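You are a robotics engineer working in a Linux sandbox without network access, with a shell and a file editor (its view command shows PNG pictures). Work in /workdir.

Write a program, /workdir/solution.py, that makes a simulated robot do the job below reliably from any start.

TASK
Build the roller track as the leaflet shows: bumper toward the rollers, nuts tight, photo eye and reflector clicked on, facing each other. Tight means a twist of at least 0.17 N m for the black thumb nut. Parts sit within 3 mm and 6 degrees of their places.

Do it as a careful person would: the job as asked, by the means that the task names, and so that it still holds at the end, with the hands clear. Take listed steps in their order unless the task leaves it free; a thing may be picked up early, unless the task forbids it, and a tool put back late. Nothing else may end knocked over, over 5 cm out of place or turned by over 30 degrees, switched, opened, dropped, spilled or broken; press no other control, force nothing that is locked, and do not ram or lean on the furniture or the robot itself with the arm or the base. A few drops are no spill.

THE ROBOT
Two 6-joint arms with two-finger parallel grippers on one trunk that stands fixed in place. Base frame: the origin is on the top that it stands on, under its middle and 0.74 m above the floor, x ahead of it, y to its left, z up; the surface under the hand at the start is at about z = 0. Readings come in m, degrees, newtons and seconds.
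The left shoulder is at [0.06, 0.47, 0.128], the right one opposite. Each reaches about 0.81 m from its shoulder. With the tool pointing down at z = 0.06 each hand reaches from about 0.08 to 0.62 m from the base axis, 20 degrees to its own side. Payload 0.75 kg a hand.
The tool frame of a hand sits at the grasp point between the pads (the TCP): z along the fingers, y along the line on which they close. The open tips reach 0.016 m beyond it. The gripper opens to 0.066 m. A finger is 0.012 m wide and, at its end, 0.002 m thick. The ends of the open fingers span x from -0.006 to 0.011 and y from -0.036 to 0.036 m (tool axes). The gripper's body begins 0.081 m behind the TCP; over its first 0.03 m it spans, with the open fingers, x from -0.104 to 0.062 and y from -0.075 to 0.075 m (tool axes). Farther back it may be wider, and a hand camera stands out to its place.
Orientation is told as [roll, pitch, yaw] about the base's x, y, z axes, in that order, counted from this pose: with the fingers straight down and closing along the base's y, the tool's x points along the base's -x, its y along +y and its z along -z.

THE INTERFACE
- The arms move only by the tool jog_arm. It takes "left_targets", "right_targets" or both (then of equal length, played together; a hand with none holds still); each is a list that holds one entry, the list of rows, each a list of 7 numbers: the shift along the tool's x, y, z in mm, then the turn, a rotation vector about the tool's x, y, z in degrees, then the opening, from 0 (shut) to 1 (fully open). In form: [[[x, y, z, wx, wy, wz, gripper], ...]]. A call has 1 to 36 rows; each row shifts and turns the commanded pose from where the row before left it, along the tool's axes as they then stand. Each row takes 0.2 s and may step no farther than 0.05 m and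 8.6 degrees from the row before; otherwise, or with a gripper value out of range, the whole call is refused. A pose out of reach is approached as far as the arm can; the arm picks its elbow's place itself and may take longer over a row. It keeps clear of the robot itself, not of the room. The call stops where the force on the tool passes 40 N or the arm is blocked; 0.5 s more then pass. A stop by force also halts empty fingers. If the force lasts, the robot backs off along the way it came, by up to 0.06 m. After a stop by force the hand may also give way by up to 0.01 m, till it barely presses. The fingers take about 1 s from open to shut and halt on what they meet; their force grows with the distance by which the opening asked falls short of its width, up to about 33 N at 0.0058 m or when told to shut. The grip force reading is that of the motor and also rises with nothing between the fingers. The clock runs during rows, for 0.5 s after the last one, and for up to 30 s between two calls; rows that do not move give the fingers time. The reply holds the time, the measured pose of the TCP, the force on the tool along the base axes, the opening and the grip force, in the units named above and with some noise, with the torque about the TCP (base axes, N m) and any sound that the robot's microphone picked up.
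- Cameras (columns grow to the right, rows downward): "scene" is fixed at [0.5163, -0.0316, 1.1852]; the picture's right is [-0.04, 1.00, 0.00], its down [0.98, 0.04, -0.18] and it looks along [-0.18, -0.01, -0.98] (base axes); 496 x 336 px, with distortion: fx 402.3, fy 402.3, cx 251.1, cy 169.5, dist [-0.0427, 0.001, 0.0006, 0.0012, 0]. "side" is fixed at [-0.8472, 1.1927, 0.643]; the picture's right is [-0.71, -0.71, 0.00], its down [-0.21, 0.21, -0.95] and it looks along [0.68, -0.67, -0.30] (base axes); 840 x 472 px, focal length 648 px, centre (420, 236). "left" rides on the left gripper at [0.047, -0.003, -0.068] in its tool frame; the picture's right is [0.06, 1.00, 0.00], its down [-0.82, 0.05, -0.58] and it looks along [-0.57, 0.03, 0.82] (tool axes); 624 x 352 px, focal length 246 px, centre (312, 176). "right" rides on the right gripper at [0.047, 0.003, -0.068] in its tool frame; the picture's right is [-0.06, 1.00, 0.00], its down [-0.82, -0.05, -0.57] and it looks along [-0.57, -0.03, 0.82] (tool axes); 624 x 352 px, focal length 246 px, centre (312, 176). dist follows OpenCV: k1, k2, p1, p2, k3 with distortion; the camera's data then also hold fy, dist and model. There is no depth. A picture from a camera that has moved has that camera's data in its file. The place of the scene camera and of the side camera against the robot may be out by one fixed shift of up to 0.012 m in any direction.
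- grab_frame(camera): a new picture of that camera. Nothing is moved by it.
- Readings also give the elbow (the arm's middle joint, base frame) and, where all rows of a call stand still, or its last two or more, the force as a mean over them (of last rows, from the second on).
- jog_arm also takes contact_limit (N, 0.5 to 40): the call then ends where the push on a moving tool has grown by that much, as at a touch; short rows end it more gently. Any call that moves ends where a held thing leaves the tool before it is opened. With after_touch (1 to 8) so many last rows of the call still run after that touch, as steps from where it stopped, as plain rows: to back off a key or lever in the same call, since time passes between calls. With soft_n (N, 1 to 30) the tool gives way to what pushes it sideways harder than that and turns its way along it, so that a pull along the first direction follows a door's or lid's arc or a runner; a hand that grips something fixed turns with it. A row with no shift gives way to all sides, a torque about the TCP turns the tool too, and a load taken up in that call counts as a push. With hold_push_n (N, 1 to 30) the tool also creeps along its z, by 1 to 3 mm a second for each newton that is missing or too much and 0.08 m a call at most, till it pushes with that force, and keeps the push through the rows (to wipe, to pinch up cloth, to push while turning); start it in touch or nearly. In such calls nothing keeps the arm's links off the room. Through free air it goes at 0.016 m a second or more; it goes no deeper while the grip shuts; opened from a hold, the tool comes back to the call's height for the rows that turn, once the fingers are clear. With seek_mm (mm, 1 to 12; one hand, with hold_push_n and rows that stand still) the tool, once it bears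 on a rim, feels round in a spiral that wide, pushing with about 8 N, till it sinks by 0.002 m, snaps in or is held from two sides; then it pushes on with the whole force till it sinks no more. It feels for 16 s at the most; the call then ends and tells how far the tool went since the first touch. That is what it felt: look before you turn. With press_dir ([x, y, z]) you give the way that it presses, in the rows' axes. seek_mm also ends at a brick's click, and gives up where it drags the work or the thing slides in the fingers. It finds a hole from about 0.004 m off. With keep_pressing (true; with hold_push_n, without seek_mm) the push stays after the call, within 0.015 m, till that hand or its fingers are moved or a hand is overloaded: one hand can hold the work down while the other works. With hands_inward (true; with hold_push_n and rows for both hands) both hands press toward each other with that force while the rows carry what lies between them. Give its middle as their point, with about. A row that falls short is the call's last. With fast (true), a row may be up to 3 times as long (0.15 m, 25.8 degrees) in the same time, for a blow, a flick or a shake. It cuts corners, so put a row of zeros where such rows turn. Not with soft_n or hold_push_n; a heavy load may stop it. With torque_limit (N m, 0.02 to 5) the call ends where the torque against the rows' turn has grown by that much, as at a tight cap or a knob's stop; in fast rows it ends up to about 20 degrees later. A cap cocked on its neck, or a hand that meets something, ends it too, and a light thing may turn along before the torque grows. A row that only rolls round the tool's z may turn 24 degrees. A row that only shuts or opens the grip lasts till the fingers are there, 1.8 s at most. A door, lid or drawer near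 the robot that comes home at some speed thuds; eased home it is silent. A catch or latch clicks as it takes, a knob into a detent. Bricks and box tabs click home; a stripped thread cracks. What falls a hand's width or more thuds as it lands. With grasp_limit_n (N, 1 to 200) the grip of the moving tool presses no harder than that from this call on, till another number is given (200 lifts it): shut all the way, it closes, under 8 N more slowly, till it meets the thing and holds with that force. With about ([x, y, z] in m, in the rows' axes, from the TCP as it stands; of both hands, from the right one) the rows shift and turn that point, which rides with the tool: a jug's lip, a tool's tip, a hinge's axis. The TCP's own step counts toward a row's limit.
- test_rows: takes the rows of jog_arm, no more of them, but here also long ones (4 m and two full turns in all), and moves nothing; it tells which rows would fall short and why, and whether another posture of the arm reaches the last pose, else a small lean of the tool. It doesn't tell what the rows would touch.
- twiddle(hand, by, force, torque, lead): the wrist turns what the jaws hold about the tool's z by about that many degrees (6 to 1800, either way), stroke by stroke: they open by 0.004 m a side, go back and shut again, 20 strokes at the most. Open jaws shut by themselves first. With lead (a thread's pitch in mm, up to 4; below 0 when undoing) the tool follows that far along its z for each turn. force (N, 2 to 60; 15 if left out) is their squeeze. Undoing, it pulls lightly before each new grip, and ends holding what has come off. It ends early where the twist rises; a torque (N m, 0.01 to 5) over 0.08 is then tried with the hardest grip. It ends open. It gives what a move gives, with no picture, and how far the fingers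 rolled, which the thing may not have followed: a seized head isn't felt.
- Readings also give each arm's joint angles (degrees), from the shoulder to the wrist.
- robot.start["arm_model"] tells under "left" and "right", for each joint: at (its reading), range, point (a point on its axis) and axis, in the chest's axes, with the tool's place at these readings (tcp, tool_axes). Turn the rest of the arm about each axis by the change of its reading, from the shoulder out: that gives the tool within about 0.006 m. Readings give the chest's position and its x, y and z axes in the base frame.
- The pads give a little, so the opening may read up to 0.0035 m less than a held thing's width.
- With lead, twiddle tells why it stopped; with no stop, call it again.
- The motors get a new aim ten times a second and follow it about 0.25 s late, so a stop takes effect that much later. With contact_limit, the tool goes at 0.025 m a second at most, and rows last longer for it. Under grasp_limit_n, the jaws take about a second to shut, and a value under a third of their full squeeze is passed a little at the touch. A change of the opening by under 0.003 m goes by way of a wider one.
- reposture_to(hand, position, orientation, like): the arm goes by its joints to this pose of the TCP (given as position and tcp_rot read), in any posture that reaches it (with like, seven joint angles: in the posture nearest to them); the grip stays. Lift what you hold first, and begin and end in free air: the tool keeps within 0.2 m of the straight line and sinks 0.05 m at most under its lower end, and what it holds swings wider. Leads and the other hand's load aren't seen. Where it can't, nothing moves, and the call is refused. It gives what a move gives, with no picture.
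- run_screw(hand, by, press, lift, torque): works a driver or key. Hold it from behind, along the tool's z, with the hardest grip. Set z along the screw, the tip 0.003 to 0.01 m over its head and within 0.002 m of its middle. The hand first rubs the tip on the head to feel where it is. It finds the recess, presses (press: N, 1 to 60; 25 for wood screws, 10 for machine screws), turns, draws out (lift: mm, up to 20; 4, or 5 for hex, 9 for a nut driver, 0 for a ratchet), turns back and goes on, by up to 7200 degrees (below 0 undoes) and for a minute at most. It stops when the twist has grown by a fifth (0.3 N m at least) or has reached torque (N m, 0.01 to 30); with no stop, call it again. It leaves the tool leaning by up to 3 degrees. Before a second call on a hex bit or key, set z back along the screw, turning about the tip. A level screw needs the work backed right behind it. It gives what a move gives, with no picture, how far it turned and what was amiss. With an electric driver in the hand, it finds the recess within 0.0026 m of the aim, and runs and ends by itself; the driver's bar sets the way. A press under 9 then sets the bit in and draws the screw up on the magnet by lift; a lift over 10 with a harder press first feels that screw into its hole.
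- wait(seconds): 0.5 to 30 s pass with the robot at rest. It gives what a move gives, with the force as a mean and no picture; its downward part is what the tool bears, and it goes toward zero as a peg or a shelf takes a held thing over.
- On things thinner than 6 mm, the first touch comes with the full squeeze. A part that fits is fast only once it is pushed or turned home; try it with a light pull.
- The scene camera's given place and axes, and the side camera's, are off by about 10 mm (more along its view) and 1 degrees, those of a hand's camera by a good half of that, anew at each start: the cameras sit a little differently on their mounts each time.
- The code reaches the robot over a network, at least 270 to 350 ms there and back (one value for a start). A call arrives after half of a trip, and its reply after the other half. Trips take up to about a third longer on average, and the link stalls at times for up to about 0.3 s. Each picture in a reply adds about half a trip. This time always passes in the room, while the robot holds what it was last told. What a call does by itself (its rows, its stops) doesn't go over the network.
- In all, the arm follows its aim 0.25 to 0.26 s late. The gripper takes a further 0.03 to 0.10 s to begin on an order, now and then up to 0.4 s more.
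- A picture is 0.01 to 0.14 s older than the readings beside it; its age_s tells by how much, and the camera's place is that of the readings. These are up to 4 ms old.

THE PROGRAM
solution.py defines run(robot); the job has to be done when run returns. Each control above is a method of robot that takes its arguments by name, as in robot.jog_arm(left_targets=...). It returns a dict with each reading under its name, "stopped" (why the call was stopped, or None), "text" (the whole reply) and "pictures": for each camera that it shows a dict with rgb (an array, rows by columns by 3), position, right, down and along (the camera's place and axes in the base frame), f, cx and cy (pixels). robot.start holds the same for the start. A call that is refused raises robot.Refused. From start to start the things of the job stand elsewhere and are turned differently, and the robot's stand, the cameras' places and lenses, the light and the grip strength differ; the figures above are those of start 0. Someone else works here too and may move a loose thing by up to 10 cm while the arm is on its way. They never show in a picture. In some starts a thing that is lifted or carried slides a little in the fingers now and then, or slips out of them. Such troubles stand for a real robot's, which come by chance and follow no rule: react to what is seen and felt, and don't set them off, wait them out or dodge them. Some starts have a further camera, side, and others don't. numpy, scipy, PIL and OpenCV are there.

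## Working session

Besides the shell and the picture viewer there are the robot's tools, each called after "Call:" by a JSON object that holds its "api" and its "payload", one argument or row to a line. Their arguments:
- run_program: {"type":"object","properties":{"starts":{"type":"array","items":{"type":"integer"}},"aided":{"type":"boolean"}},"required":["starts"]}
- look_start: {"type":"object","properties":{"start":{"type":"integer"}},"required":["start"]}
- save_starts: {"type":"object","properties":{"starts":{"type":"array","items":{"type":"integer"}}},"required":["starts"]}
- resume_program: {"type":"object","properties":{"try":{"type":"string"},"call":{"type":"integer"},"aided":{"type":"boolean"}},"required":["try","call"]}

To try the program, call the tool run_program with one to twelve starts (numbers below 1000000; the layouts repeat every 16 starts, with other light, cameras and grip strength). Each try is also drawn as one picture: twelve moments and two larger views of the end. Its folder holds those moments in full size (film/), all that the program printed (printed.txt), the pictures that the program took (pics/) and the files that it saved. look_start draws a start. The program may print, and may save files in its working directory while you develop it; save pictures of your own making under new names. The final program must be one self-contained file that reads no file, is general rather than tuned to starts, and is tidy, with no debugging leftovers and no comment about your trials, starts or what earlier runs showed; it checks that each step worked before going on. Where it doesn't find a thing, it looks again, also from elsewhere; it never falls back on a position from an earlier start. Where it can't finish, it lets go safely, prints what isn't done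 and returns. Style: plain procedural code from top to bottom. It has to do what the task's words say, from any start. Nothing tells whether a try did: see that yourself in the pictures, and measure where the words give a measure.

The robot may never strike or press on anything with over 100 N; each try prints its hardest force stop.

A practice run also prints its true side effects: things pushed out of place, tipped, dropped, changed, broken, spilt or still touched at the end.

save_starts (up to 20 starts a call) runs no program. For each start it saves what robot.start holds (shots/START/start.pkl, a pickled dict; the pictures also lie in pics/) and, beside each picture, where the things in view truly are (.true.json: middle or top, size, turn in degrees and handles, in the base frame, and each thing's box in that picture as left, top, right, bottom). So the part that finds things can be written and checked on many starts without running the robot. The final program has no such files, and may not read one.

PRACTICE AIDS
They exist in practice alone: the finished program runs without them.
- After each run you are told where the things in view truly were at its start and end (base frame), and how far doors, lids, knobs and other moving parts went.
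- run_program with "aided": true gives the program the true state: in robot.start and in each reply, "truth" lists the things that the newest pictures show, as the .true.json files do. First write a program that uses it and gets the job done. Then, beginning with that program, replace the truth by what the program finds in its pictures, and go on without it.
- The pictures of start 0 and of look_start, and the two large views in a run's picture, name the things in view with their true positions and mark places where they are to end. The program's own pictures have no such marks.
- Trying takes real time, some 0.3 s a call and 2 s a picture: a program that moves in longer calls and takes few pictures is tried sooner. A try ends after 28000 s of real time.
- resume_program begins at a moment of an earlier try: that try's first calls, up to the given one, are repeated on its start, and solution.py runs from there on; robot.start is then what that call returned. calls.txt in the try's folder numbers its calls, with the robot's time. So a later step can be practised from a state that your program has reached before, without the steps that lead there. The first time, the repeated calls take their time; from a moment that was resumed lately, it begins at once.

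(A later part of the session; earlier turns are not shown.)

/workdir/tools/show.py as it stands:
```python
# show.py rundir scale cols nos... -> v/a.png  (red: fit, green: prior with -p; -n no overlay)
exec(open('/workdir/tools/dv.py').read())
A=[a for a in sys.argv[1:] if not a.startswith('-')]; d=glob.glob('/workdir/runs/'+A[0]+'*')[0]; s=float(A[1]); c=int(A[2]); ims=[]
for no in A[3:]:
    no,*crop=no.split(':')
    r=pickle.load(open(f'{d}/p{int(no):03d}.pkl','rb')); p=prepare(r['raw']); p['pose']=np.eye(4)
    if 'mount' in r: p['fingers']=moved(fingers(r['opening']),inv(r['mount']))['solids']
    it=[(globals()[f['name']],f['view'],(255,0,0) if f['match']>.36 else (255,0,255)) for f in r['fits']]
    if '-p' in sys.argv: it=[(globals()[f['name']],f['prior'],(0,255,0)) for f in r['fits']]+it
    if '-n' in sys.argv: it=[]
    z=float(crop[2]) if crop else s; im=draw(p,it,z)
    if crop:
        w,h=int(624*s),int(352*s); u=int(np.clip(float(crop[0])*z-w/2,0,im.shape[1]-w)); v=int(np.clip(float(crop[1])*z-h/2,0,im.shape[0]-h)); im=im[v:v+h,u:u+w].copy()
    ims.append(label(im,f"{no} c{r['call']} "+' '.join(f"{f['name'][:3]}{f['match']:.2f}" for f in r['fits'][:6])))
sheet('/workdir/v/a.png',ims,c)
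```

```bash
cd /workdir && for s in 54 58 59 66; do echo "#### $s"; grep -E "=====|PRINT" runs/021_start$s/log.txt | cut -c1-110; done
```

```text
#### 54
[0 0s] ===== find the bed cpu 1
[20 63s] ===== fit the strip cpu 7
[87 206s] ===== fit the strip cpu 33
[108 251s] ===== fit the orange roller cpu 33
[133 301s] ===== fit the orange roller cpu 35
[159 357s] ===== fit the steel roller cpu 36
[183 403s] ===== fit the steel roller cpu 37
[206 448s] ===== fit the steel roller cpu 39
[227 494s] ===== fit the steel roller cpu 40
[253 544s] PRINT fit the steel roller: the steel roller does not sit in its place
[274 570s] ===== fit the steel roller cpu 43
[298 621s] ===== fit the steel roller cpu 44
[324 674s] ===== fit the end stop cpu 46
[360 741s] PRINT fit the end stop: the end stop does not go in
[376 760s] ===== fit the rail cpu 48
[396 797s] ===== fit the rail cpu 49
[419 834s] ===== fit the nut cpu 50
[443 885s] PRINT fit the nut: the nut is not where it was
[454 924s] PRINT fit the nut: no grip suits the nut
[456 956s] PRINT fit the nut: no grip suits the nut
[458 989s] PRINT fit the nut: no grip suits the nut
[460 1021s] PRINT fit the nut: no grip suits the nut
[462 1053s] PRINT fit the nut: no grip suits the nut
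[464 1085s] PRINT fit the nut: no grip suits the nut
[466 1117s] PRINT fit the nut: no grip suits the nut
[466 1117s] ===== take the hands away cpu 336
[467 1152s] PRINT Not done: fit the nut; fit the nut; fit the nut; fit the nut; tighten the nut; tighten the n
#### 58
[0 0s] ===== find the bed cpu 1
[21 67s] ===== fit the strip cpu 6
[81 197s] ===== fit the strip cpu 32
[100 231s] ===== fit the steel roller cpu 33
[123 272s] ===== fit the steel roller cpu 34
[145 320s] ===== fit the steel roller cpu 35
[171 379s] ===== fit the steel roller cpu 37
[196 430s] ===== fit the steel roller cpu 39
[220 478s] ===== fit the steel roller cpu 40
[226 492s] PRINT fit the steel roller: the steel roller slipped out of the fingers
[227 493s] PRINT fit the steel roller: stopped in row 1 (right hand): the held thing left the tool; the comman
[263 586s] ===== fit the orange roller cpu 45
[287 634s] ===== fit the orange roller cpu 46
[309 671s] ===== fit the end stop cpu 47
[390 855s] ===== fit the rail cpu 69
[414 891s] ===== fit the rail cpu 70
[446 948s] ===== fit the nut cpu 72
[453 977s] PRINT fit the nut: there is no room to grip the nut
[456 982s] PRINT fit the nut: no grip suits the nut
[458 989s] PRINT fit the nut: no grip suits the nut
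[460 996s] PRINT fit the nut: no grip suits the nut
[462 1003s] PRINT fit the nut: no grip suits the nut
[464 1010s] PRINT fit the nut: no grip suits the nut
[466 1016s] PRINT fit the nut: no grip suits the nut
[468 1023s] PRINT fit the nut: no grip suits the nut
[468 1023s] ===== take the hands away cpu 109
[469 1034s] PRINT Not done: fit the nut; fit the nut; fit the nut; fit the nut; tighten the nut; tighten the n
#### 59
[0 0s] ===== find the bed cpu 1
[20 65s] ===== fit the strip cpu 6
[71 174s] PRINT fit the strip: the fingers missed the strip
[78 184s] PRINT fit the strip: the strip is not where it was
[109 241s] ===== fit the strip cpu 34
[131 275s] ===== fit the steel roller cpu 35
[153 314s] ===== fit the steel roller cpu 36
[176 364s] PRINT fit the steel roller: the steel roller does not sit in its place
[204 421s] PRINT fit the steel roller: the steel roller does not sit in its place
[224 456s] ===== fit the steel roller cpu 40
[248 534s] PRINT fit the steel roller: the bed is not where it was
[264 596s] PRINT fit the steel roller: the bed is not where it was
[284 674s] PRINT fit the steel roller: the bed is not where it was
[297 717s] PRINT fit the steel roller: the bed is not where it was
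[337 784s] ===== fit the steel roller cpu 71
[361 834s] ===== fit the steel roller cpu 73
[383 868s] ===== fit the steel roller cpu 74
[407 910s] ===== fit the orange roller cpu 76
[436 978s] PRINT fit the orange roller: the orange roller does not sit in its place
[456 1006s] ===== fit the orange roller cpu 79
[481 1056s] PRINT fit the orange roller: the orange roller does not sit in its place
[504 1093s] ===== fit the end stop cpu 81
[542 1176s] ===== fit the rail cpu 83
[563 1210s] ===== fit the rail cpu 84
[584 1247s] ===== fit the nut cpu 85
[603 1291s] ===== fit the nut cpu 98
[625 1333s] ===== fit the nut cpu 109
[662 1396s] ===== fit the nut cpu 111
[680 1430s] ===== tighten the nut cpu 113
[760 1580s] PRINT tighten the nut: a nut is not to be seen on its stud
[775 1604s] PRINT tighten the nut: a nut is not to be seen on its stud
[792 1634s] PRINT tighten the nut: a nut is not to be seen on its stud
[804 1654s] PRINT tighten the nut: a nut is not to be seen on its stud
[822 1685s] PRINT tighten the nut: a nut is not to be seen on its stud
[827 1695s] PRINT tighten the nut: a nut is not to be seen on its stud
[832 1701s] PRINT tighten the nut: a nut is not to be seen on its stud
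[837 1707s] PRINT tighten the nut: a nut is not to be seen on its stud
[837 1707s] ===== take the hands away cpu 118
[839 1719s] PRINT Not done: tighten the nut; tighten the nut; tighten the nut; tighten the nut; fit the reflec
#### 66
[0 0s] ===== find the bed cpu 1
[20 64s] ===== fit the strip cpu 7
[84 207s] ===== fit the strip cpu 33
[103 252s] ===== fit the steel roller cpu 33
[130 310s] ===== fit the steel roller cpu 35
[156 370s] ===== fit the steel roller cpu 37
[176 414s] ===== fit the steel roller cpu 39
[197 458s] ===== fit the steel roller cpu 40
[219 501s] ===== fit the steel roller cpu 42
[243 547s] ===== fit the orange roller cpu 44
[265 587s] ===== fit the orange roller cpu 45
[287 632s] ===== fit the end stop cpu 46
[307 668s] ===== fit the rail cpu 47
[329 710s] ===== fit the rail cpu 48
[352 750s] ===== fit the nut cpu 49
[361 775s] PRINT fit the nut: the fingers missed the nut
[371 798s] PRINT fit the nut: the fingers missed the nut
[394 838s] ===== fit the nut cpu 61
[402 874s] PRINT fit the nut: the fingers missed the nut
[412 904s] PRINT fit the nut: the fingers missed the nut
[437 960s] ===== fit the nut cpu 95
[441 972s] PRINT fit the nut: the nut is not where it was
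[454 1005s] PRINT fit the nut: the nut is not where it was
[475 1054s] PRINT fit the nut: the fingers missed the nut
[478 1066s] PRINT fit the nut: stopped in row 6 (right hand): the arm was blocked (arm near the robot's body);
[493 1093s] PRINT fit the nut: the fingers missed the nut
[507 1123s] PRINT fit the nut: the fingers missed the nut
[521 1148s] PRINT fit the nut: the fingers missed the nut
[535 1174s] PRINT fit the nut: the fingers missed the nut
[535 1174s] ===== take the hands away cpu 148
[536 1179s] PRINT Not done: fit the nut; fit the nut; tighten the nut; tighten the nut; tighten the nut; tight
```

```bash
cd /workdir && sed -n '/^\[352 750s\] =====/,/^\[437 960s\] =====/p' runs/021_start66/log.txt | cut -c1-190 | head -90; cat runs/021_start66/*.txt | grep -i -E "nut" | grep -v "^\[" | head; ls runs/021_start66 | grep -v "^p[0-9]" | head -40
```

```text
[352 750s] ===== fit the nut cpu 49
[352 750s] PLAN nut right 0.4213363953015026 False False [ 313.48 -369.47   12.54] lean 4.6654603483269055 x 5.148338852800465
[355 760s]   p111 NUT m0.59 n89 [-0.75 -0.19 -2.83  0.14  1.41  0.02] sd [ 1.5  0.8  2.3  3.7  3.4 72.7] 0.0s
[355 760s] hold 0.0 39.2
[357 763s]   hold_at True [1.2 1.9 0.6] [0.4 0.6 0.3]
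[358 765s] at grip [-1.04  1.61 -0.38 -0.13  0.09  0.01]
[359 771s] closed 25.8 23.2
[361 775s] PRINT fit the nut: the fingers missed the nut
[364 780s] PLAN nut right 0.4176232566055307 False False [ 313.16 -369.68    9.67] lean 6.073368891883972 x 5.148338852800465
[366 784s]   p112 NUT m0.66 n88 [-3.4   1.86  2.3   0.2   2.67 -0.  ] sd [ 0.8  0.5  1.4  2.8  2.1 98.8] 0.0s
[366 784s] hold 0.0 39.2
[367 787s]   hold_at True [ 0.7 -0.2 -1. ]
[368 788s] at grip [-0.59  0.31 -0.16  0.05  0.12  0.25]
[369 794s] closed 25.8 23.2
[371 798s] PRINT fit the nut: the fingers missed the nut
[374 803s] PLAN nut right 0.4231166727791519 False False [ 269.42 -462.49    5.99] lean 7.584547604359588 x 4.972913460407404
[376 809s]   p113 NUT m0.68 n87 [-1.89  0.49 -0.55 -0.39  1.98 -0.02] sd [ 0.6  0.5  1.3  2.7  2.2 85.1] 0.0s
[376 809s] hold 0.0 39.2
[378 812s]   hold_at True [ 1.2  1.5 -0.5] [0.2 0.9 1.3]
[379 814s] at grip [-0.8  -0.43  0.66 -0.05  0.11 -0.12]
[380 815s] closed 21.6 23.2
[382 817s]   p114 NUT m0.54 n76 [ 1.14 -0.07 -0.75 -0.57  2.36  0.05] sd [ 0.7  0.4  0.7  2.1  2.  86.4] 0.0s
[382 817s]   p114 NUT m0.62 n72 [ 0.15 -0.08  0.01 -0.7   5.57 -0.01] sd [  0.5   0.3   0.6   1.7   1.3 100. ] 0.1s
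[382 817s] place 1.0421860946397996 39.2 lean 4.791307122820524
[385 827s]   p115 NUT m0.50 n78 [-0.27 -0.03  0.55  0.42 -0.57 -0.  ] sd [ 0.5  0.4  0.6  2.   1.4 81.3] 0.0s
[385 827s]   p115 NUT m0.50 n77 [-0.3   0.04  0.92  0.86 -1.48 -0.02] sd [ 0.4  0.4  0.6  2.1  1.4 60.7] 0.1s
[385 827s]   p115 BED m0.60 n1416 [ 0.56  1.11  1.06 -0.23  0.01 -0.14] sd [0.2 0.2 0.3 0.2 0.2 0.1] 0.1s
[387 830s]   p116 NUT m0.45 n78 [ 0.06  0.05 -0.02  0.18 -0.06 -0.  ] sd [ 0.6  0.5  0.8  2.4  1.6 91.9] 0.0s
[387 830s]   p116 BED m0.56 n933 [-0.31 -0.19  0.32 -0.06  0.01  0.02] sd [0.2 0.2 0.4 0.2 0.2 0.1] 0.1s
[388 831s]   hold_at True [ 0.6 -1.3  2.3] [ 0.4 -0.2  1. ]
[388 831s] hover True [-0.43  0.17 20.99 -0.43  0.17 20.99]
[390 833s]   p117 NUT m0.44 n77 [-0.17  0.02  0.17 -0.04  0.25 -0.01] sd [ 0.6  0.5  0.8  2.3  1.6 97.3] 0.0s
[390 833s]   p117 BED m0.57 n860 [-0.1  -0.22 -0.11 -0.02  0.02 -0.01] sd [0.2 0.2 0.4 0.2 0.2 0.1] 0.0s
[390 833s] down [-0.48 -0.66  8.91 -0.48 -0.66  8.91]
[391 835s] seated -3 [-0.4  -0.97  4.67 -0.4  -0.97  4.67] [6.1 9.5 8.5]
[394 838s]   p118 BED m0.57 n1103 [-0.16 -0.06  0.32 -0.06  0.01 -0.01] sd [0.2 0.2 0.4 0.3 0.3 0.1] 0.1s
[394 838s]   p118 NUT m0.49 n85 [ 0.25 -1.14 -0.83  0.05  0.19  0.  ] sd [ 0.7  0.6  1.2  3.   2.4 66.8] 0.0s
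[394 838s] result [-0.06 -1.16  4.17 -0.06 -1.16  4.17] [0.05 0.19 0.  ]
[394 838s] CHECKPOINT 15
[394 838s] ===== fit the nut cpu 61
[394 838s] PLAN nut right 0.3728039573109952 False False [ 309.87 -367.89   11.75] lean 1.3157903813728626 x 3.1999999999936
[397 861s]   p119 NUT m0.72 n90 [-0.66  0.14  1.38 -0.33  0.59  0.01] sd [ 0.8  0.4  1.2  2.1  1.5 97.2] 0.0s
[397 861s] hold 0.0 39.2
[398 864s]   hold_at True [-0.1 -0.9  0.1]
[399 865s] at grip [ 0.3   1.29  0.35 -0.16  0.09  0.09]
[400 871s] closed 25.8 23.2
[402 874s] PRINT fit the nut: the fingers missed the nut
[405 878s] PLAN nut right 0.37261544115468725 False False [ 309.25 -367.74   13.11] lean 0.677362733426354 x 3.1999999999936
[407 891s]   p120 NUT m0.71 n89 [-0.33 -0.4   0.56 -0.29  0.61  0.  ] sd [ 0.8  0.4  1.2  2.1  1.6 99.9] 0.0s
[407 891s] hold 0.0 39.2
[408 894s]   hold_at True [ 1.2  0.2 -1.5]
[409 895s] at grip [-0.46  1.4   0.19 -0.14  0.29 -0.08]
[410 901s] closed 25.8 23.2
[412 904s] PRINT fit the nut: the fingers missed the nut
[415 909s] PLAN nut right 0.372556679594715 False False [ 308.98 -368.11   13.67] lean 0.24935866301761941 x 3.1999999999936
[417 922s]   p121 NUT m0.72 n89 [-0.43 -0.32 -0.13 -0.31  0.6   0.01] sd [ 0.8  0.4  1.2  2.1  1.6 96.4] 0.0s
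[417 922s] hold 0.0 39.2
[419 926s]   hold_at True [ 1.8  0.4 -1.2] [1.4 0.5 0.7]
[420 927s] at grip [-0.61  0.5   1.1   0.03  0.09  0.02]
[421 933s] closed 25.6 23.2
[423 935s]   p122 NUT m0.34 n79 [-0.55  0.12 -1.88 -0.12 -0.22 -0.01] sd [ 0.7  0.6  1.   3.1  1.6 43.6] 0.0s
[423 935s]   p122 NUT m0.41 n77 [ 0.93 -0.47 -4.05 -0.74 -2.73  0.07] sd [ 0.6  0.4  0.7  2.7  2.3 29.2] 0.1s
[423 935s] place 0.00135838231263169 39.2 lean 3.0280489796860324
[426 946s]   p123 NUT m0.35 n77 [ 0.1  -0.14 -0.1  -0.14  0.01  0.01] sd [ 0.6  0.4  0.7  3.1  2.3 99.4] 0.0s
[426 946s]   p123 NUT m0.38 n77 [-0.07 -0.18  0.02 -0.34  0.95  0.04] sd [  0.6   0.4   0.7   2.9   2.1 100. ] 0.1s
[426 946s]   p123 BED m0.55 n721 [ 0.02 -1.4   1.68 -0.38  0.    0.06] sd [0.2 0.4 0.8 0.2 0.4 0.1] 0.0s
[428 948s]   p124 NUT m0.33 n77 [ 0.26 -0.06 -0.42 -0.09  0.54  0.01] sd [ 0.7  0.4  0.7  2.8  2.6 41.6] 0.0s
[428 948s]   p124 NUT m0.36 n77 [ 0.04 -0.08 -0.52 -0.19  2.5   0.04] sd [ 0.6  0.4  0.7  2.7  1.6 48. ] 0.1s
[428 948s]   p124 BED m0.51 n603 [-0.27 -0.23  0.44 -0.06 -0.02 -0.03] sd [0.2 0.2 0.6 0.2 0.3 0.1] 0.1s
[431 952s]   hold_at True [ 1.  -0.6  2.1] [ 1.1 -0.3  0.4] [0.8 0.1 0.8] [0.3 0.3 0.7]
[431 952s] hover True [-0.25 -0.35 20.71 -0.25 -0.35 20.71]
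[433 954s]   p125 NUT m0.30 n77 [-0.28  0.01  0.38 -0.15 -0.17 -0.  ] sd [ 0.7  0.5  0.8  3.4  2.5 58.4] 0.0s
[433 954s]   p125 NUT m0.32 n78 [-0.38 -0.01  0.66 -0.34 -0.69 -0.01] sd [ 0.6  0.5  0.7  3.5  2.4 70.9] 0.1s
[433 954s]   p125 BED m0.56 n516 [ 0.03 -0.19  0.51 -0.02 -0.02  0.04] sd [0.2 0.2 0.6 0.2 0.3 0.1] 0.1s
[433 954s] down [0.05 0.44 8.41 0.05 0.44 8.41]
[434 956s] seated -3 [ 0.37 -0.88  3.47  0.37 -0.88  3.47] [1.2 2.8 7.6]
[437 960s]   p126 BED m0.51 n573 [-0.39  0.4   0.46 -0.06  0.01 -0.04] sd [0.3 0.4 0.8 0.4 0.4 0.1] 0.1s
[437 960s]   p126 NUT m0.49 n85 [ 0.57 -0.38 -1.54  0.05  0.43  0.  ] sd [ 1.4  0.8  2.1  3.7  3.2 88.9] 0.0s
[437 960s] result [ 0.57 -0.38  3.46  0.57 -0.38  3.46] [0.05 0.43 0.  ]
[437 960s] CHECKPOINT 16
[437 960s] ===== fit the nut cpu 95
calls.txt
ck_01.pkl
ck_02.pkl
ck_03.pkl
ck_04.pkl
ck_05.pkl
ck_06.pkl
ck_07.pkl
ck_08.pkl
ck_09.pkl
ck_10.pkl
ck_11.pkl
ck_12.pkl
ck_13.pkl
ck_14.pkl
ck_15.pkl
ck_16.pkl
ck_17.pkl
ck_18.pkl
film
film.png
log.txt
moves.txt
pics
printed.txt
solution.py
```

```bash
cd /workdir && python tools/show.py 021_start66 1 2 111:312:200:3 112:312:200:3 121:312:200:3 122:312:220:3 113:312:200:3 114:312:220:3; grep -n -A3 -E "^ *(358|359|360|380)[ :.]" runs/021_start66/calls.txt | cut -c1-250 | head -20
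```

```text
358:358 765.0 s jog_arm
359:359 770.8 s jog_arm
360:360 772.9 s jog_arm
361-361 774.9 s jog_arm
362-362 776.2 s jog_arm
363-363 777.2 s jog_arm
--
380:380 815.0 s jog_arm
381-381 817.0 s jog_arm
382-382 817.4 s grab_frame
383-383 825.8 s jog_arm
```

View /workdir/v/a.png

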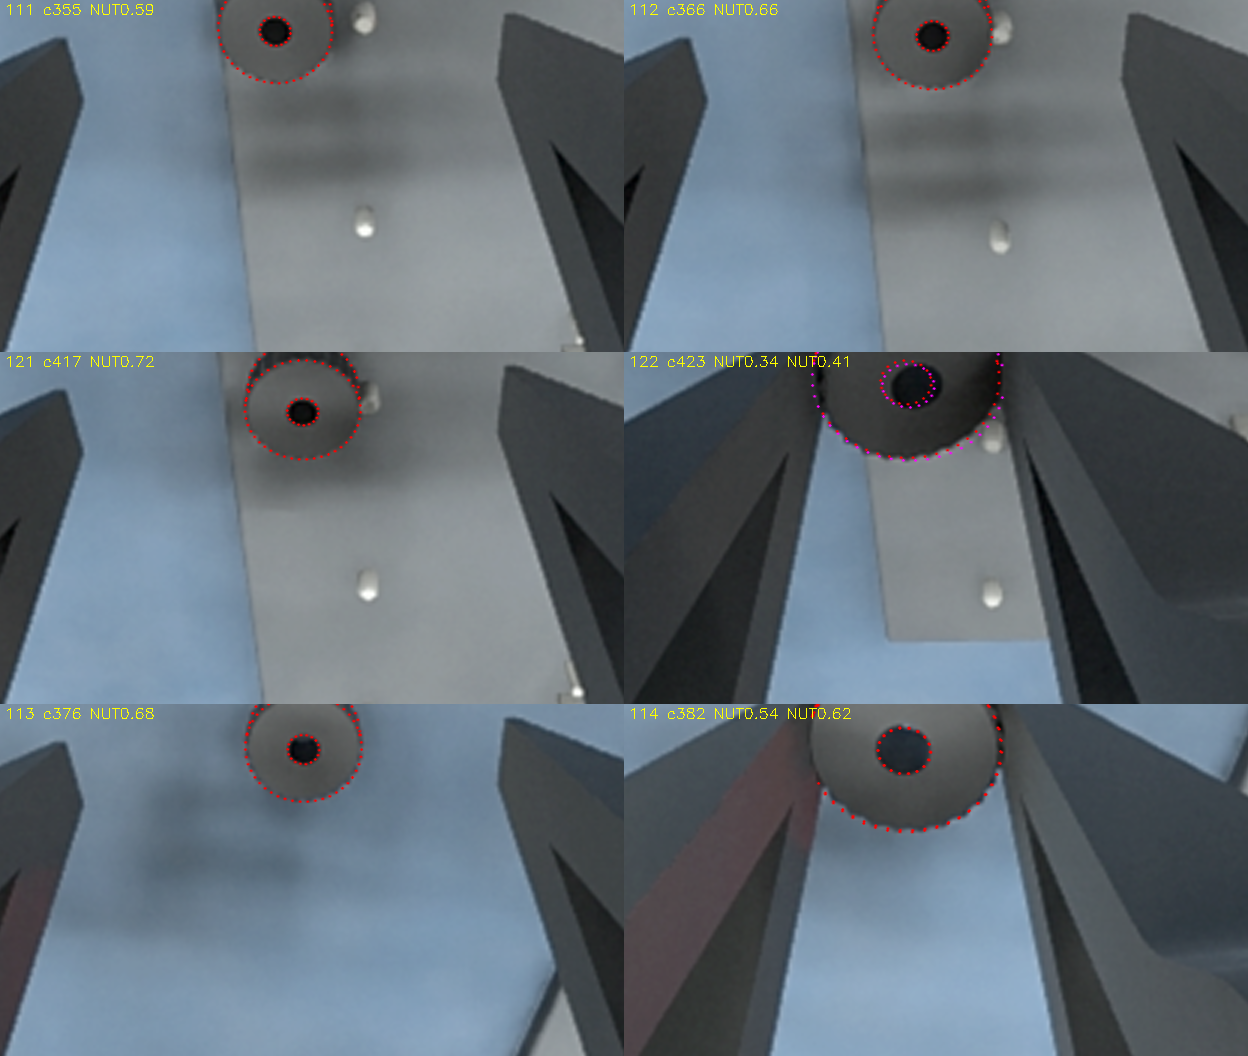

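```bash
cd /workdir && awk -F'[][ ]' '$2>=62 && $2<=92' runs/021_start59/log.txt | grep -v "BED" | cut -c1-170 | head -40; echo; awk -F'[][ ]' '$2>=165 && $2<=204' runs/021_start59/log.txt | grep -v "hold_at" | cut -c1-150
```

```text
[64 164s]   p29 STRIP m0.70 n430 [-0.24 -0.2  -0.07  0.34  0.2  -0.02] sd [0.2 0.4 0.5 1.2 0.3 0.1] 0.0s
[64 164s]   p29 STRIP m0.66 n533 [-0.2  -0.51 -0.01 -1.48  0.15 -0.14] sd [0.2 0.2 0.6 0.7 0.3 0.1] 0.0s
[64 164s] hold 0.0 30
[67 168s]   hold_at True [-1.1 -2.   0.8] [-1.3 -1.7 -0.6] [-0.6 -0.3 -0.5]
[68 170s] at grip [ 0.59 -1.02 -0.92 -0.07  0.03  0.09]
[69 171s] closed 0.0 14
[71 174s] PRINT fit the strip: the fingers missed the strip
[74 179s] PLAN strip left 0.6903789877281049 False False [349.7  313.31  19.57] lean 14.68168970947752 x 5.679153095141456
[76 181s]   p30 STRIP m0.04 n434 [ 0.25  7.61  0.14 -0.15  0.04  3.02] sd [1.9 1.8 5.  5.5 1.9 0.6] 0.0s
[78 184s]   p31 STRIP m0.03 n554 [-2.1   3.58 -0.26 -0.34  0.9   5.08] sd [1.5 3.3 2.5 9.8 1.8 0.6] 0.1s
[78 184s] PRINT fit the strip: the strip is not where it was
[86 202s]   stock strip 0.52 0.19 0.08
[86 202s] PLAN strip left 0.7551357000866761 False False [355.49 376.15  20.2 ] lean 7.619195510381936 x -39.47788547858906
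[88 210s]   p35 STRIP m0.73 n364 [ 0.26  0.08  0.41  0.82 -0.15  0.03] sd [0.2 0.4 0.8 1.3 0.4 0.1] 0.0s
[88 210s]   p35 RAIL m0.78 n262 [ 0.2   5.4   0.69  0.7   0.18 -2.85] sd [1.3 0.3 1.5 0.9 0.8 0.2] 0.0s
[88 210s] hold 0.0 30
[90 214s]   hold_at True [-0.3 -2.  -0.2] [-1.3 -0.2 -1.2]
[91 215s] at grip [-0.35 -0.61 -0.69 -0.05 -0.1   0.01]
[92 216s] closed 13.5 14

[166 350s]   p56 ROLLER m0.49 n160 [ 0.04 -0.07  0.42 -0.   -0.17  0.18] sd [ 0.1  0.1  0.3 99.5  0.3  0.1] 0.0s
[166 350s]   p56 BED m0.43 n225 [-0.39  0.1   0.42  0.04  0.05 -0.01] sd [0.3 0.1 0.6 0.1 0.3 0.1] 0.0s
[168 352s] hover True [ 0.07 -0.04 13.77 -0.19 -0.04 13.68]
[170 354s]   p57 ROLLER m0.62 n151 [ 1.32 -0.11  1.04 -0.01 -0.32 -0.06] sd [ 0.1  0.1  0.3 99.8  0.3  0.1] 0.0s
[170 354s]   p57 BED m0.48 n265 [-0.23  0.03  0.11 -0.09 -0.01 -0.02] sd [0.3 0.1 0.5 0.1 0.3 0.1] 0.0s
[170 354s] down [0.53 1.79 4.29 0.25 1.79 4.66]
[171 356s] seated 2 [-0.29  1.97  0.66 -0.21  1.97  1.38] [0.6 1.  7.3]
[174 360s]   p58 BED m0.49 n373 [-0.09 -0.08 -0.02 -0.02  0.03 -0.  ] sd [0.3 0.2 0.7 0.2 0.4 0.1] 0.0s
[174 360s]   p58 ROLLER m0.60 n167 [ 2.15 -1.59  2.52  0.    0.42  0.12] sd [ 0.2  0.1  0.6 99.6  0.6  0.1] 0.0s
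[174 360s] result [0.81 2.14 2.97 0.44 2.14 2.09] [ 0.    0.42 -0.05]
[176 364s]   p59 ROLLER m0.46 n167 [-2.94  0.3   1.72 -0.    0.18 -0.44] sd [ 0.4  0.3  0.6 99.9  1.4  0.7] 0.0s
[176 364s] result [-1.03 -0.79  5.18 -0.83 -0.8   3.45] [-0.    0.62 -0.46]
[176 364s] PRINT fit the steel roller: the steel roller does not sit in its place
[178 366s] PLAN steel roller left 0.33341926702426494 False False [314.26  73.12  34.41] lean 0.7616117211469947 x 16.8000000000064
[183 385s]   p60 ROLLER m0.51 n174 [ 4.16 -0.16  0.24 -0.01 -0.87  0.9 ] sd [ 0.4  0.4  0.8 97.6  0.6  0.3] 0.0s
[183 385s] hold 0.1111111111111111 30
[185 389s] at grip [ 0.37 -0.38 -0.26  0.08  0.04 -0.25]
[186 390s] closed 18.700000000000003 20
[188 392s]   p61 ROLLER m0.41 n172 [-1.72 -0.72 -1.38  0.01 -0.91  0.52] sd [ 0.2  0.3  0.4 99.8  0.3  0.2] 0.0s
[188 392s]   p61 ROLLER m0.44 n172 [ 0.28  1.08  0.5   0.11 -1.78  1.48] sd [ 0.1  0.2  0.3 25.4  0.2  0.2] 0.1s
[188 392s] place 0.14302520516187078 30 lean 2.135077878290279
[190 395s]   p62 ROLLER m0.44 n168 [-1.89 -1.14 -1.5  -0.    0.55 -0.65] sd [ 0.2  0.3  0.4 89.6  0.3  0.2] 0.0s
[190 395s]   p62 BED m0.69 n568 [ 0.98 -0.18 -0.11  0.02 -0.04  0.13] sd [0.2 0.2 0.4 0.4 0.2 0.1] 0.0s
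[192 397s]   p63 ROLLER m0.52 n171 [-0.18 -1.33 -1.26 -0.06  2.06 -1.13] sd [ 0.2  0.3  0.4 98.5  0.4  0.2] 0.0s
[192 397s]   p63 BED m0.46 n386 [-0.41  0.37 -0.15 -0.05 -0.16  0.06] sd [0.1 0.1 0.2 0.1 0.1 0.1] 0.1s
[194 400s] hover True [-0.1  -0.41 14.1   0.14 -0.42 13.82]
[196 401s]   p64 ROLLER m0.58 n165 [-0.04  0.39  0.91 -0.01  2.73 -1.39] sd [  0.1   0.2   0.4 100.    0.3   0.2] 0.0s
[196 401s]   p64 BED m0.42 n524 [-0.06 -0.1   0.18 -0.07 -0.04  0.  ] sd [0.1 0.1 0.3 0.1 0.2 0.1] 0.1s
[196 401s] down [-0.03  1.13  9.49 -1.22  0.99  3.45]
[198 409s]   p65 ROLLER m0.54 n173 [-0.13  0.03 -0.13  0.01  0.05 -0.11] sd [ 0.1  0.2  0.4 99.3  0.3  0.2] 0.0s
[198 409s]   p65 BED m0.54 n510 [-0.03  0.04  0.75 -0.05 -0.07  0.03] sd [0.2 0.1 0.3 0.1 0.2 0.1] 0.0s
[198 409s] wiggled [-0.82  0.25  2.16 -0.79  0.25  2.46]
[199 411s] seated 2 [0.45 0.99 0.78 0.69 0.99 1.34] [-2.   3.3  6.7]
[202 414s]   p66 BED m0.55 n913 [ 0.05  0.34  0.25 -0.01 -0.01 -0.01] sd [0.2 0.1 0.2 0.2 0.2 0.1] 0.1s
[202 414s]   p66 ROLLER m0.50 n184 [ 0.53  0.93  1.09  0.    1.1  -0.22] sd [ 0.2  0.4  0.8 99.9  0.8  0.5] 0.0s
[202 414s] result [-0.36  0.55  2.61 -0.52  0.52  0.2 ] [ 0.    0.96 -0.47]
[204 421s]   p67 ROLLER m0.53 n162 [-3.12  2.3   2.85 -0.   -1.12  0.52] sd [ 0.2  0.4  0.6 99.2  1.2  0.8] 0.0s
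[204 421s] result [-1.33 -2.52  4.89 -0.78 -2.52  5.28] [-0.   -0.27 -0.12]
[204 421s] PRINT fit the steel roller: the steel roller does not sit in its place
```

```bash
cd /workdir && python tools/show.py 021_start59 1 2 58:312:150:1.6 59:312:150:1.6 66:312:150:1.6 67:312:150:1.6 -n; cp v/a.png v/b.png;  python tools/show.py 021_start59 1 2 58:312:150:1.6 59:312:150:1.6 66:312:150:1.6 67:312:150:1.6; python -c "
import cv2,numpy as np
cv2.imwrite('/workdir/v/a.png',np.vstack([cv2.imread('/workdir/v/b.png'),cv2.imread('/workdir/v/a.png')]))"
```

```text
(no output)
```

View /workdir/v/a.png

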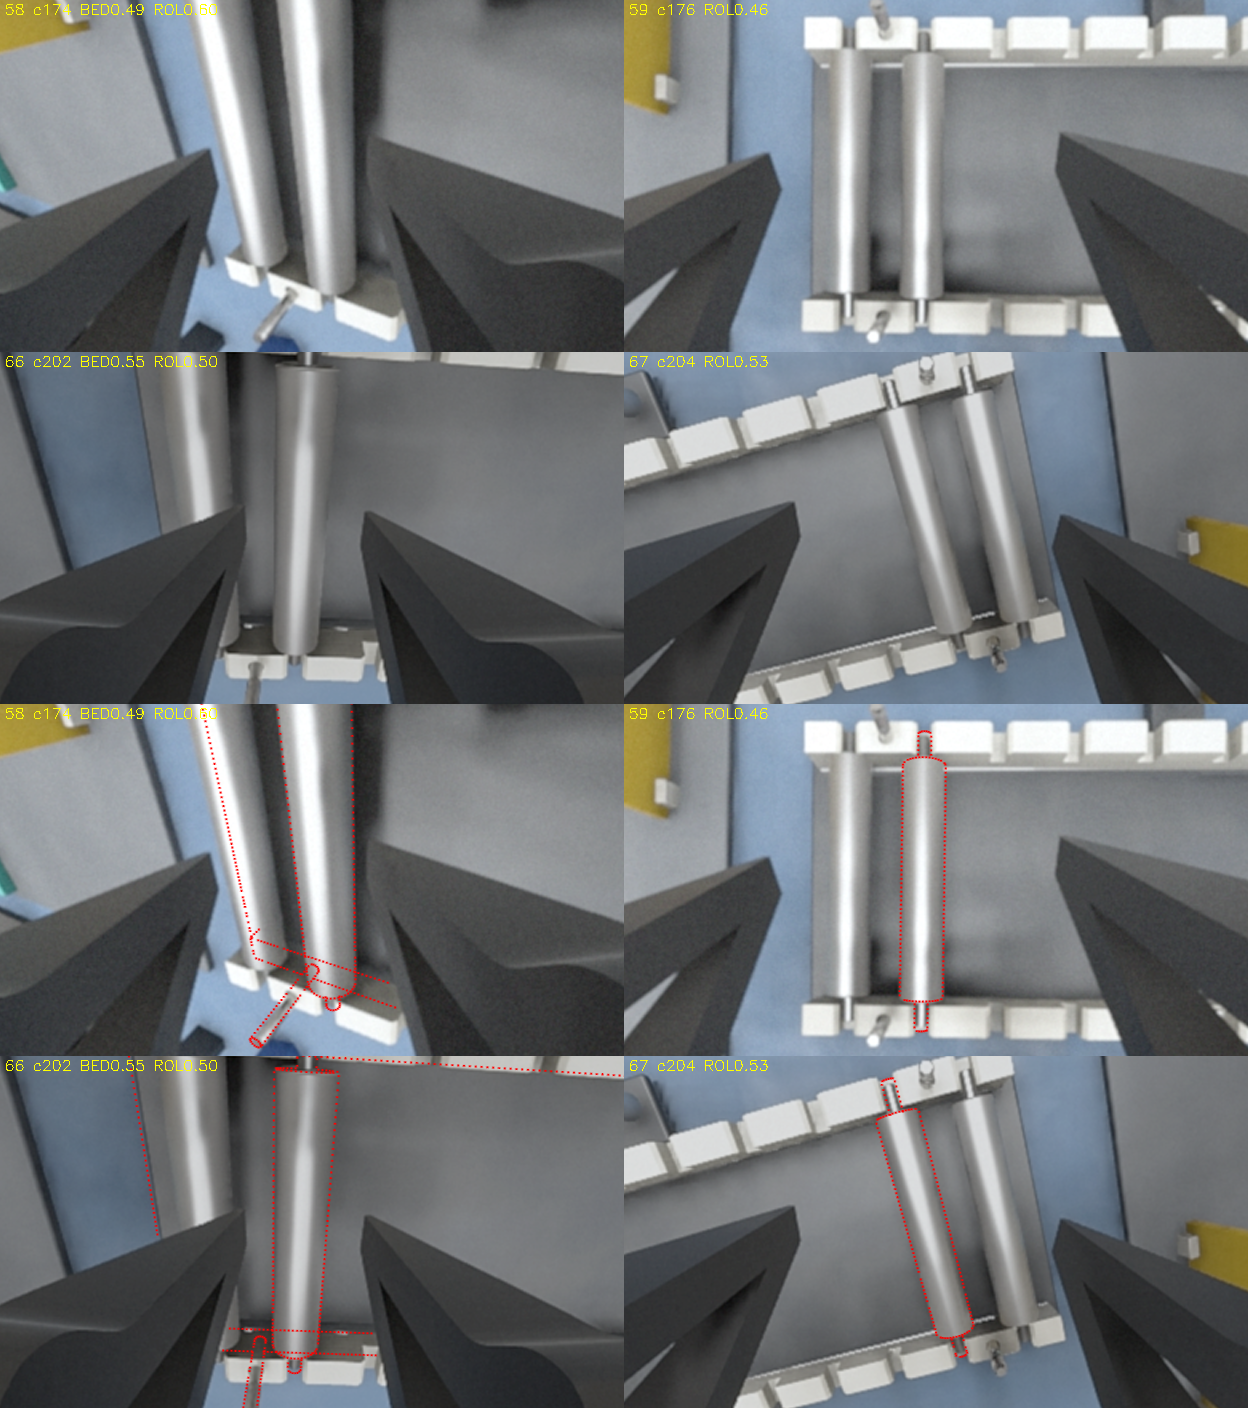

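```bash
cd /workdir && grep -E "stock|PLAN (nut|end)" runs/021_start58/log.txt | cut -c1-150; echo; awk -F'[][ ]' '$2>=324 && $2<=376' runs/021_start54/log.txt | grep -v "hold_at" | cut -c1-150
```

```text
[62 140s]   stock rail 0.77 0.71 0.11 0.10
[62 140s]   stock strip 0.50 0.48 0.11 0.05
[62 140s]   stock end stop 0.27 0.11 0.10
[62 140s]   stock orange roller 0.44 0.39 0.07 0.07
[62 140s]   stock steel roller 0.41 0.36 0.35 0.34 0.33 0.16 0.10 0.10
[62 140s]   stock photo eye 0.42
[62 140s]   stock nut 0.76 0.75 0.75 0.73 0.73 0.72
[62 140s]   stock reflector 0.50 0.23 0.19
[238 533s]   stock end stop
[238 533s]   stock steel roller 0.33 0.07 0.05
[351 748s]   stock rail 0.72 0.64 0.13 0.10
[351 748s]   stock end stop 0.61 0.21 0.13
[351 748s]   stock photo eye 0.30
[351 748s]   stock nut 0.75 0.75 0.59 0.59 0.37 0.37
[351 748s]   stock reflector 0.44 0.27 0.24
[351 748s] PLAN end stop left 3.3714091928788443 True False [416.48 164.11  33.88] lean 30.28220685373158 x -39.77128129209966
[446 948s] PLAN nut right 12.299382778608988 False False [339.95 -54.06  44.92] lean 51.309281694462555 x 6.653770244770874e-16

[324 674s]   p98 BED m0.55 n690 [-0.35  0.33  0.1   0.03  0.01 -0.01] sd [0.2 0.2 0.3 0.3 0.1 0.1] 0.1s
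[324 674s]   p98 ROLLER m0.60 n159 [-0.35 -0.01  0.71  0.    1.13 -0.09] sd [  0.2   0.2   0.5 100.    0.6   0.2] 0.0s
[324 674s] result [-0.03  0.33  1.99  1.1   0.36 -0.33] [ 0.    1.13 -0.08]
[324 674s] CHECKPOINT 11
[324 674s] ===== fit the end stop cpu 46
[324 674s] PLAN end stop left 0.2869756177203187 False False [417.12 214.68  33.51] lean 14.443258497858347 x 23.679153095141455
[327 684s]   p99 STOP m0.80 n217 [-2.2   2.07  1.68  2.62  0.54 -0.32] sd [1.5 1.3 1.8 1.4 2.3 0.1] 0.0s
[327 684s] hold 0.0 28
[330 688s] at grip [ 0.21 -1.25  0.93  0.05 -0.02 -0.04]
[331 689s] closed 11.0 12
[333 691s]   p100 STOP m0.78 n176 [ 0.18  0.77 -0.72  0.6   0.46  0.05] sd [1.1 0.9 0.9 1.  1.3 0.1] 0.0s
[333 691s] place 0.10673133509356633 28 lean 14.530337260549057
[335 697s]   p101 STOP m0.84 n173 [ 0.52  0.45 -0.37  0.58  0.02  0.01] sd [1.  0.8 0.8 0.9 1.2 0.1] 0.0s
[335 697s]   p101 BED m0.51 n648 [0.11 1.45 0.59 0.07 0.03 0.07] sd [0.3 0.6 1.  0.9 0.2 0.1] 0.0s
[337 699s]   p102 STOP m0.82 n175 [0.17 0.29 0.   0.35 0.76 0.01] sd [0.9 0.8 0.8 0.9 1.  0.1] 0.0s
[337 699s]   p102 BED m0.50 n338 [ 0.28  0.24  0.68 -0.02  0.03 -0.02] sd [0.3 0.2 0.4 0.5 0.3 0.2] 0.0s
[338 700s] hover True [-0.24  0.21 36.5   0.17  0.21 37.01]
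[340 702s]   p103 STOP m0.83 n178 [-0.13  0.15  0.09  0.28  1.24 -0.14] sd [0.7 0.8 0.8 0.9 0.8 0.1] 0.0s
[340 702s]   p103 BED m0.56 n291 [ 0.   -0.04  0.19 -0.    0.    0.04] sd [0.2 0.1 0.3 0.3 0.3 0.2] 0.0s
[340 702s] down [ 1.43 -0.46 33.41  2.34 -0.51 29.52]
[342 710s]   p104 STOP m0.84 n179 [-0.54  0.21  0.34  0.24  1.2  -0.26] sd [0.7 0.8 0.8 0.9 0.7 0.1] 0.0s
[342 710s]   p104 BED m0.56 n261 [-0.11  0.07 -0.18 -0.04 -0.02 -0.06] sd [0.2 0.2 0.4 0.4 0.3 0.2] 0.0s
[342 710s] wiggled [ 3.3  -0.24 33.63  4.88 -0.31 29.41]
[344 712s]   p105 STOP m0.85 n179 [ 0.16  0.04 -0.04  0.05  0.11  0.02] sd [0.7 0.8 0.8 0.9 0.7 0.1] 0.0s
[344 712s]   p105 BED m0.54 n315 [-0.41  0.17  0.06 -0.02 -0.01 -0.08] sd [0.2 0.2 0.4 0.4 0.3 0.2] 0.0s
[345 713s] hover True [-0.12 -0.1  38.14  0.24 -0.1  37.89]
[347 715s]   p106 STOP m0.83 n178 [-1.32  0.04  0.55  0.08  2.    0.17] sd [0.7 0.8 0.7 0.9 0.8 0.1] 0.0s
[347 715s]   p106 BED m0.52 n286 [ 0.42 -0.08  0.08  0.01 -0.01 -0.06] sd [0.2 0.2 0.4 0.4 0.3 0.2] 0.0s
[347 715s] down [-0.63 -2.18 33.38 -0.76 -2.33 26.85]
[349 723s]   p107 STOP m0.76 n177 [-2.14 -0.06  0.98  0.02  3.04  0.29] sd [1.  0.8 0.7 0.9 1.  0.1] 0.0s
[349 723s]   p107 BED m0.51 n245 [ 0.1  -0.03  0.28  0.    0.02  0.03] sd [0.2 0.2 0.4 0.5 0.3 0.3] 0.0s
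[349 723s] wiggled [-0.18 -6.61 33.01 -1.29 -6.89 24.39]
[351 725s]   p108 STOP m0.83 n175 [ 0.01 -0.06  0.2  -0.08  0.33 -0.03] sd [0.7 0.8 0.7 0.9 0.7 0.1] 0.0s
[351 725s]   p108 BED m0.49 n324 [-0.11  0.11  0.05 -0.03 -0.02  0.01] sd [0.2 0.2 0.4 0.4 0.3 0.2] 0.0s
[355 729s] hover True [ 0.25  0.02 36.29  0.29  0.02 36.75]
[357 731s]   p109 STOP m0.82 n180 [-0.5   0.13  0.33  0.04  0.55 -0.31] sd [0.7 0.8 0.7 0.9 0.7 0.1] 0.0s
[357 731s]   p109 BED m0.57 n283 [ 0.18  0.07  0.15  0.   -0.    0.11] sd [0.2 0.5 1.  0.8 0.3 0.3] 0.0s
[357 731s] down [ 0.3  -0.4  32.98  1.56 -0.43 30.26]
[359 739s]   p110 STOP m0.84 n178 [-0.54 -0.01  0.14 -0.02  1.04 -0.04] sd [0.8 0.8 0.7 0.9 0.7 0.1] 0.0s
[359 739s]   p110 BED m0.57 n274 [ 0.23  0.07 -0.13 -0.   -0.05 -0.03] sd [0.2 0.5 0.9 0.8 0.3 0.3] 0.0s
[359 739s] wiggled [ 3.23 -1.34 33.65  4.52 -1.41 29.66]
[360 741s] PRINT fit the end stop: the end stop does not go in
[362 744s] PLAN end stop left 0.08977962486143612 False False [477.79  54.85 101.09] lean 16.399636194577557 x 23.679153095141455
[362 744s] place 1.0388020426888065 28 lean 4.735703074518499
[364 745s]   p111 STOP m0.85 n178 [ 0.06  0.03 -0.17  0.04  0.3  -0.02] sd [0.8 0.8 0.7 0.9 0.7 0.1] 0.0s
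[364 745s]   p111 BED m0.52 n721 [-0.15  0.02  0.12  0.    0.01  0.01] sd [0.2 0.5 0.9 0.7 0.3 0.2] 0.0s
[366 747s]   p112 STOP m0.83 n179 [0.12 0.02 0.09 0.02 0.29 0.01] sd [0.9 0.8 0.7 0.9 0.8 0.1] 0.0s
[366 747s]   p112 BED m0.55 n323 [0.19 0.05 0.22 0.02 0.02 0.06] sd [0.3 0.5 0.9 0.8 0.3 0.3] 0.0s
[370 752s] hover True [-0.48 -0.09 36.48 -0.59 -0.09 36.38]
[372 754s]   p113 STOP m0.85 n180 [-0.24  0.17  0.01  0.13  0.24 -0.33] sd [0.8 0.8 0.7 0.9 0.7 0.1] 0.0s
[372 754s]   p113 BED m0.59 n275 [ 0.08 -0.13  0.07  0.02 -0.02  0.03] sd [0.2 0.5 0.9 0.8 0.3 0.3] 0.0s
[372 754s] down [-1.55  0.61 29.43  0.08  0.6  29.21]
[373 756s] seated 2 [-0.86  1.5   0.9  -0.46  1.5   1.18] [ 1.9 -1.1  8.8]
[376 760s]   p114 BED m0.59 n445 [-0.23  0.27 -0.02 -0.01  0.03 -0.08] sd [0.2 0.5 1.  0.8 0.3 0.2] 0.0s
[376 760s]   p114 STOP m0.78 n185 [-0.27 -0.75  0.43 -0.16 -0.04  0.03] sd [1.7 1.3 1.7 1.6 2.9 0.2] 0.0s
[376 760s] result [ 0.78 -0.27  0.38  0.71 -0.27  0.47] [-0.16 -0.04  0.03]
[376 760s] CHECKPOINT 12
[376 760s] ===== fit the rail cpu 48
[376 760s] PLAN rail left 1.3657357041618683 False False [350.59 354.51  14.83] lean 0.30567109870593484 x 38.1999999999936
```

```bash
cd /workdir && python tools/show.py 021_start54 1 2 102 103 113 99 -n; cp v/a.png v/b.png;  python tools/show.py 021_start54 1 2 102:312:60:2.5 102:300:300:2.5 113:312:60:2.5 113:300:300:2.5; python -c "
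import cv2,numpy as np
cv2.imwrite('/workdir/v/a.png',np.vstack([cv2.imread('/workdir/v/b.png'),cv2.imread('/workdir/v/a.png')]))"
```

```text
(no output)
```

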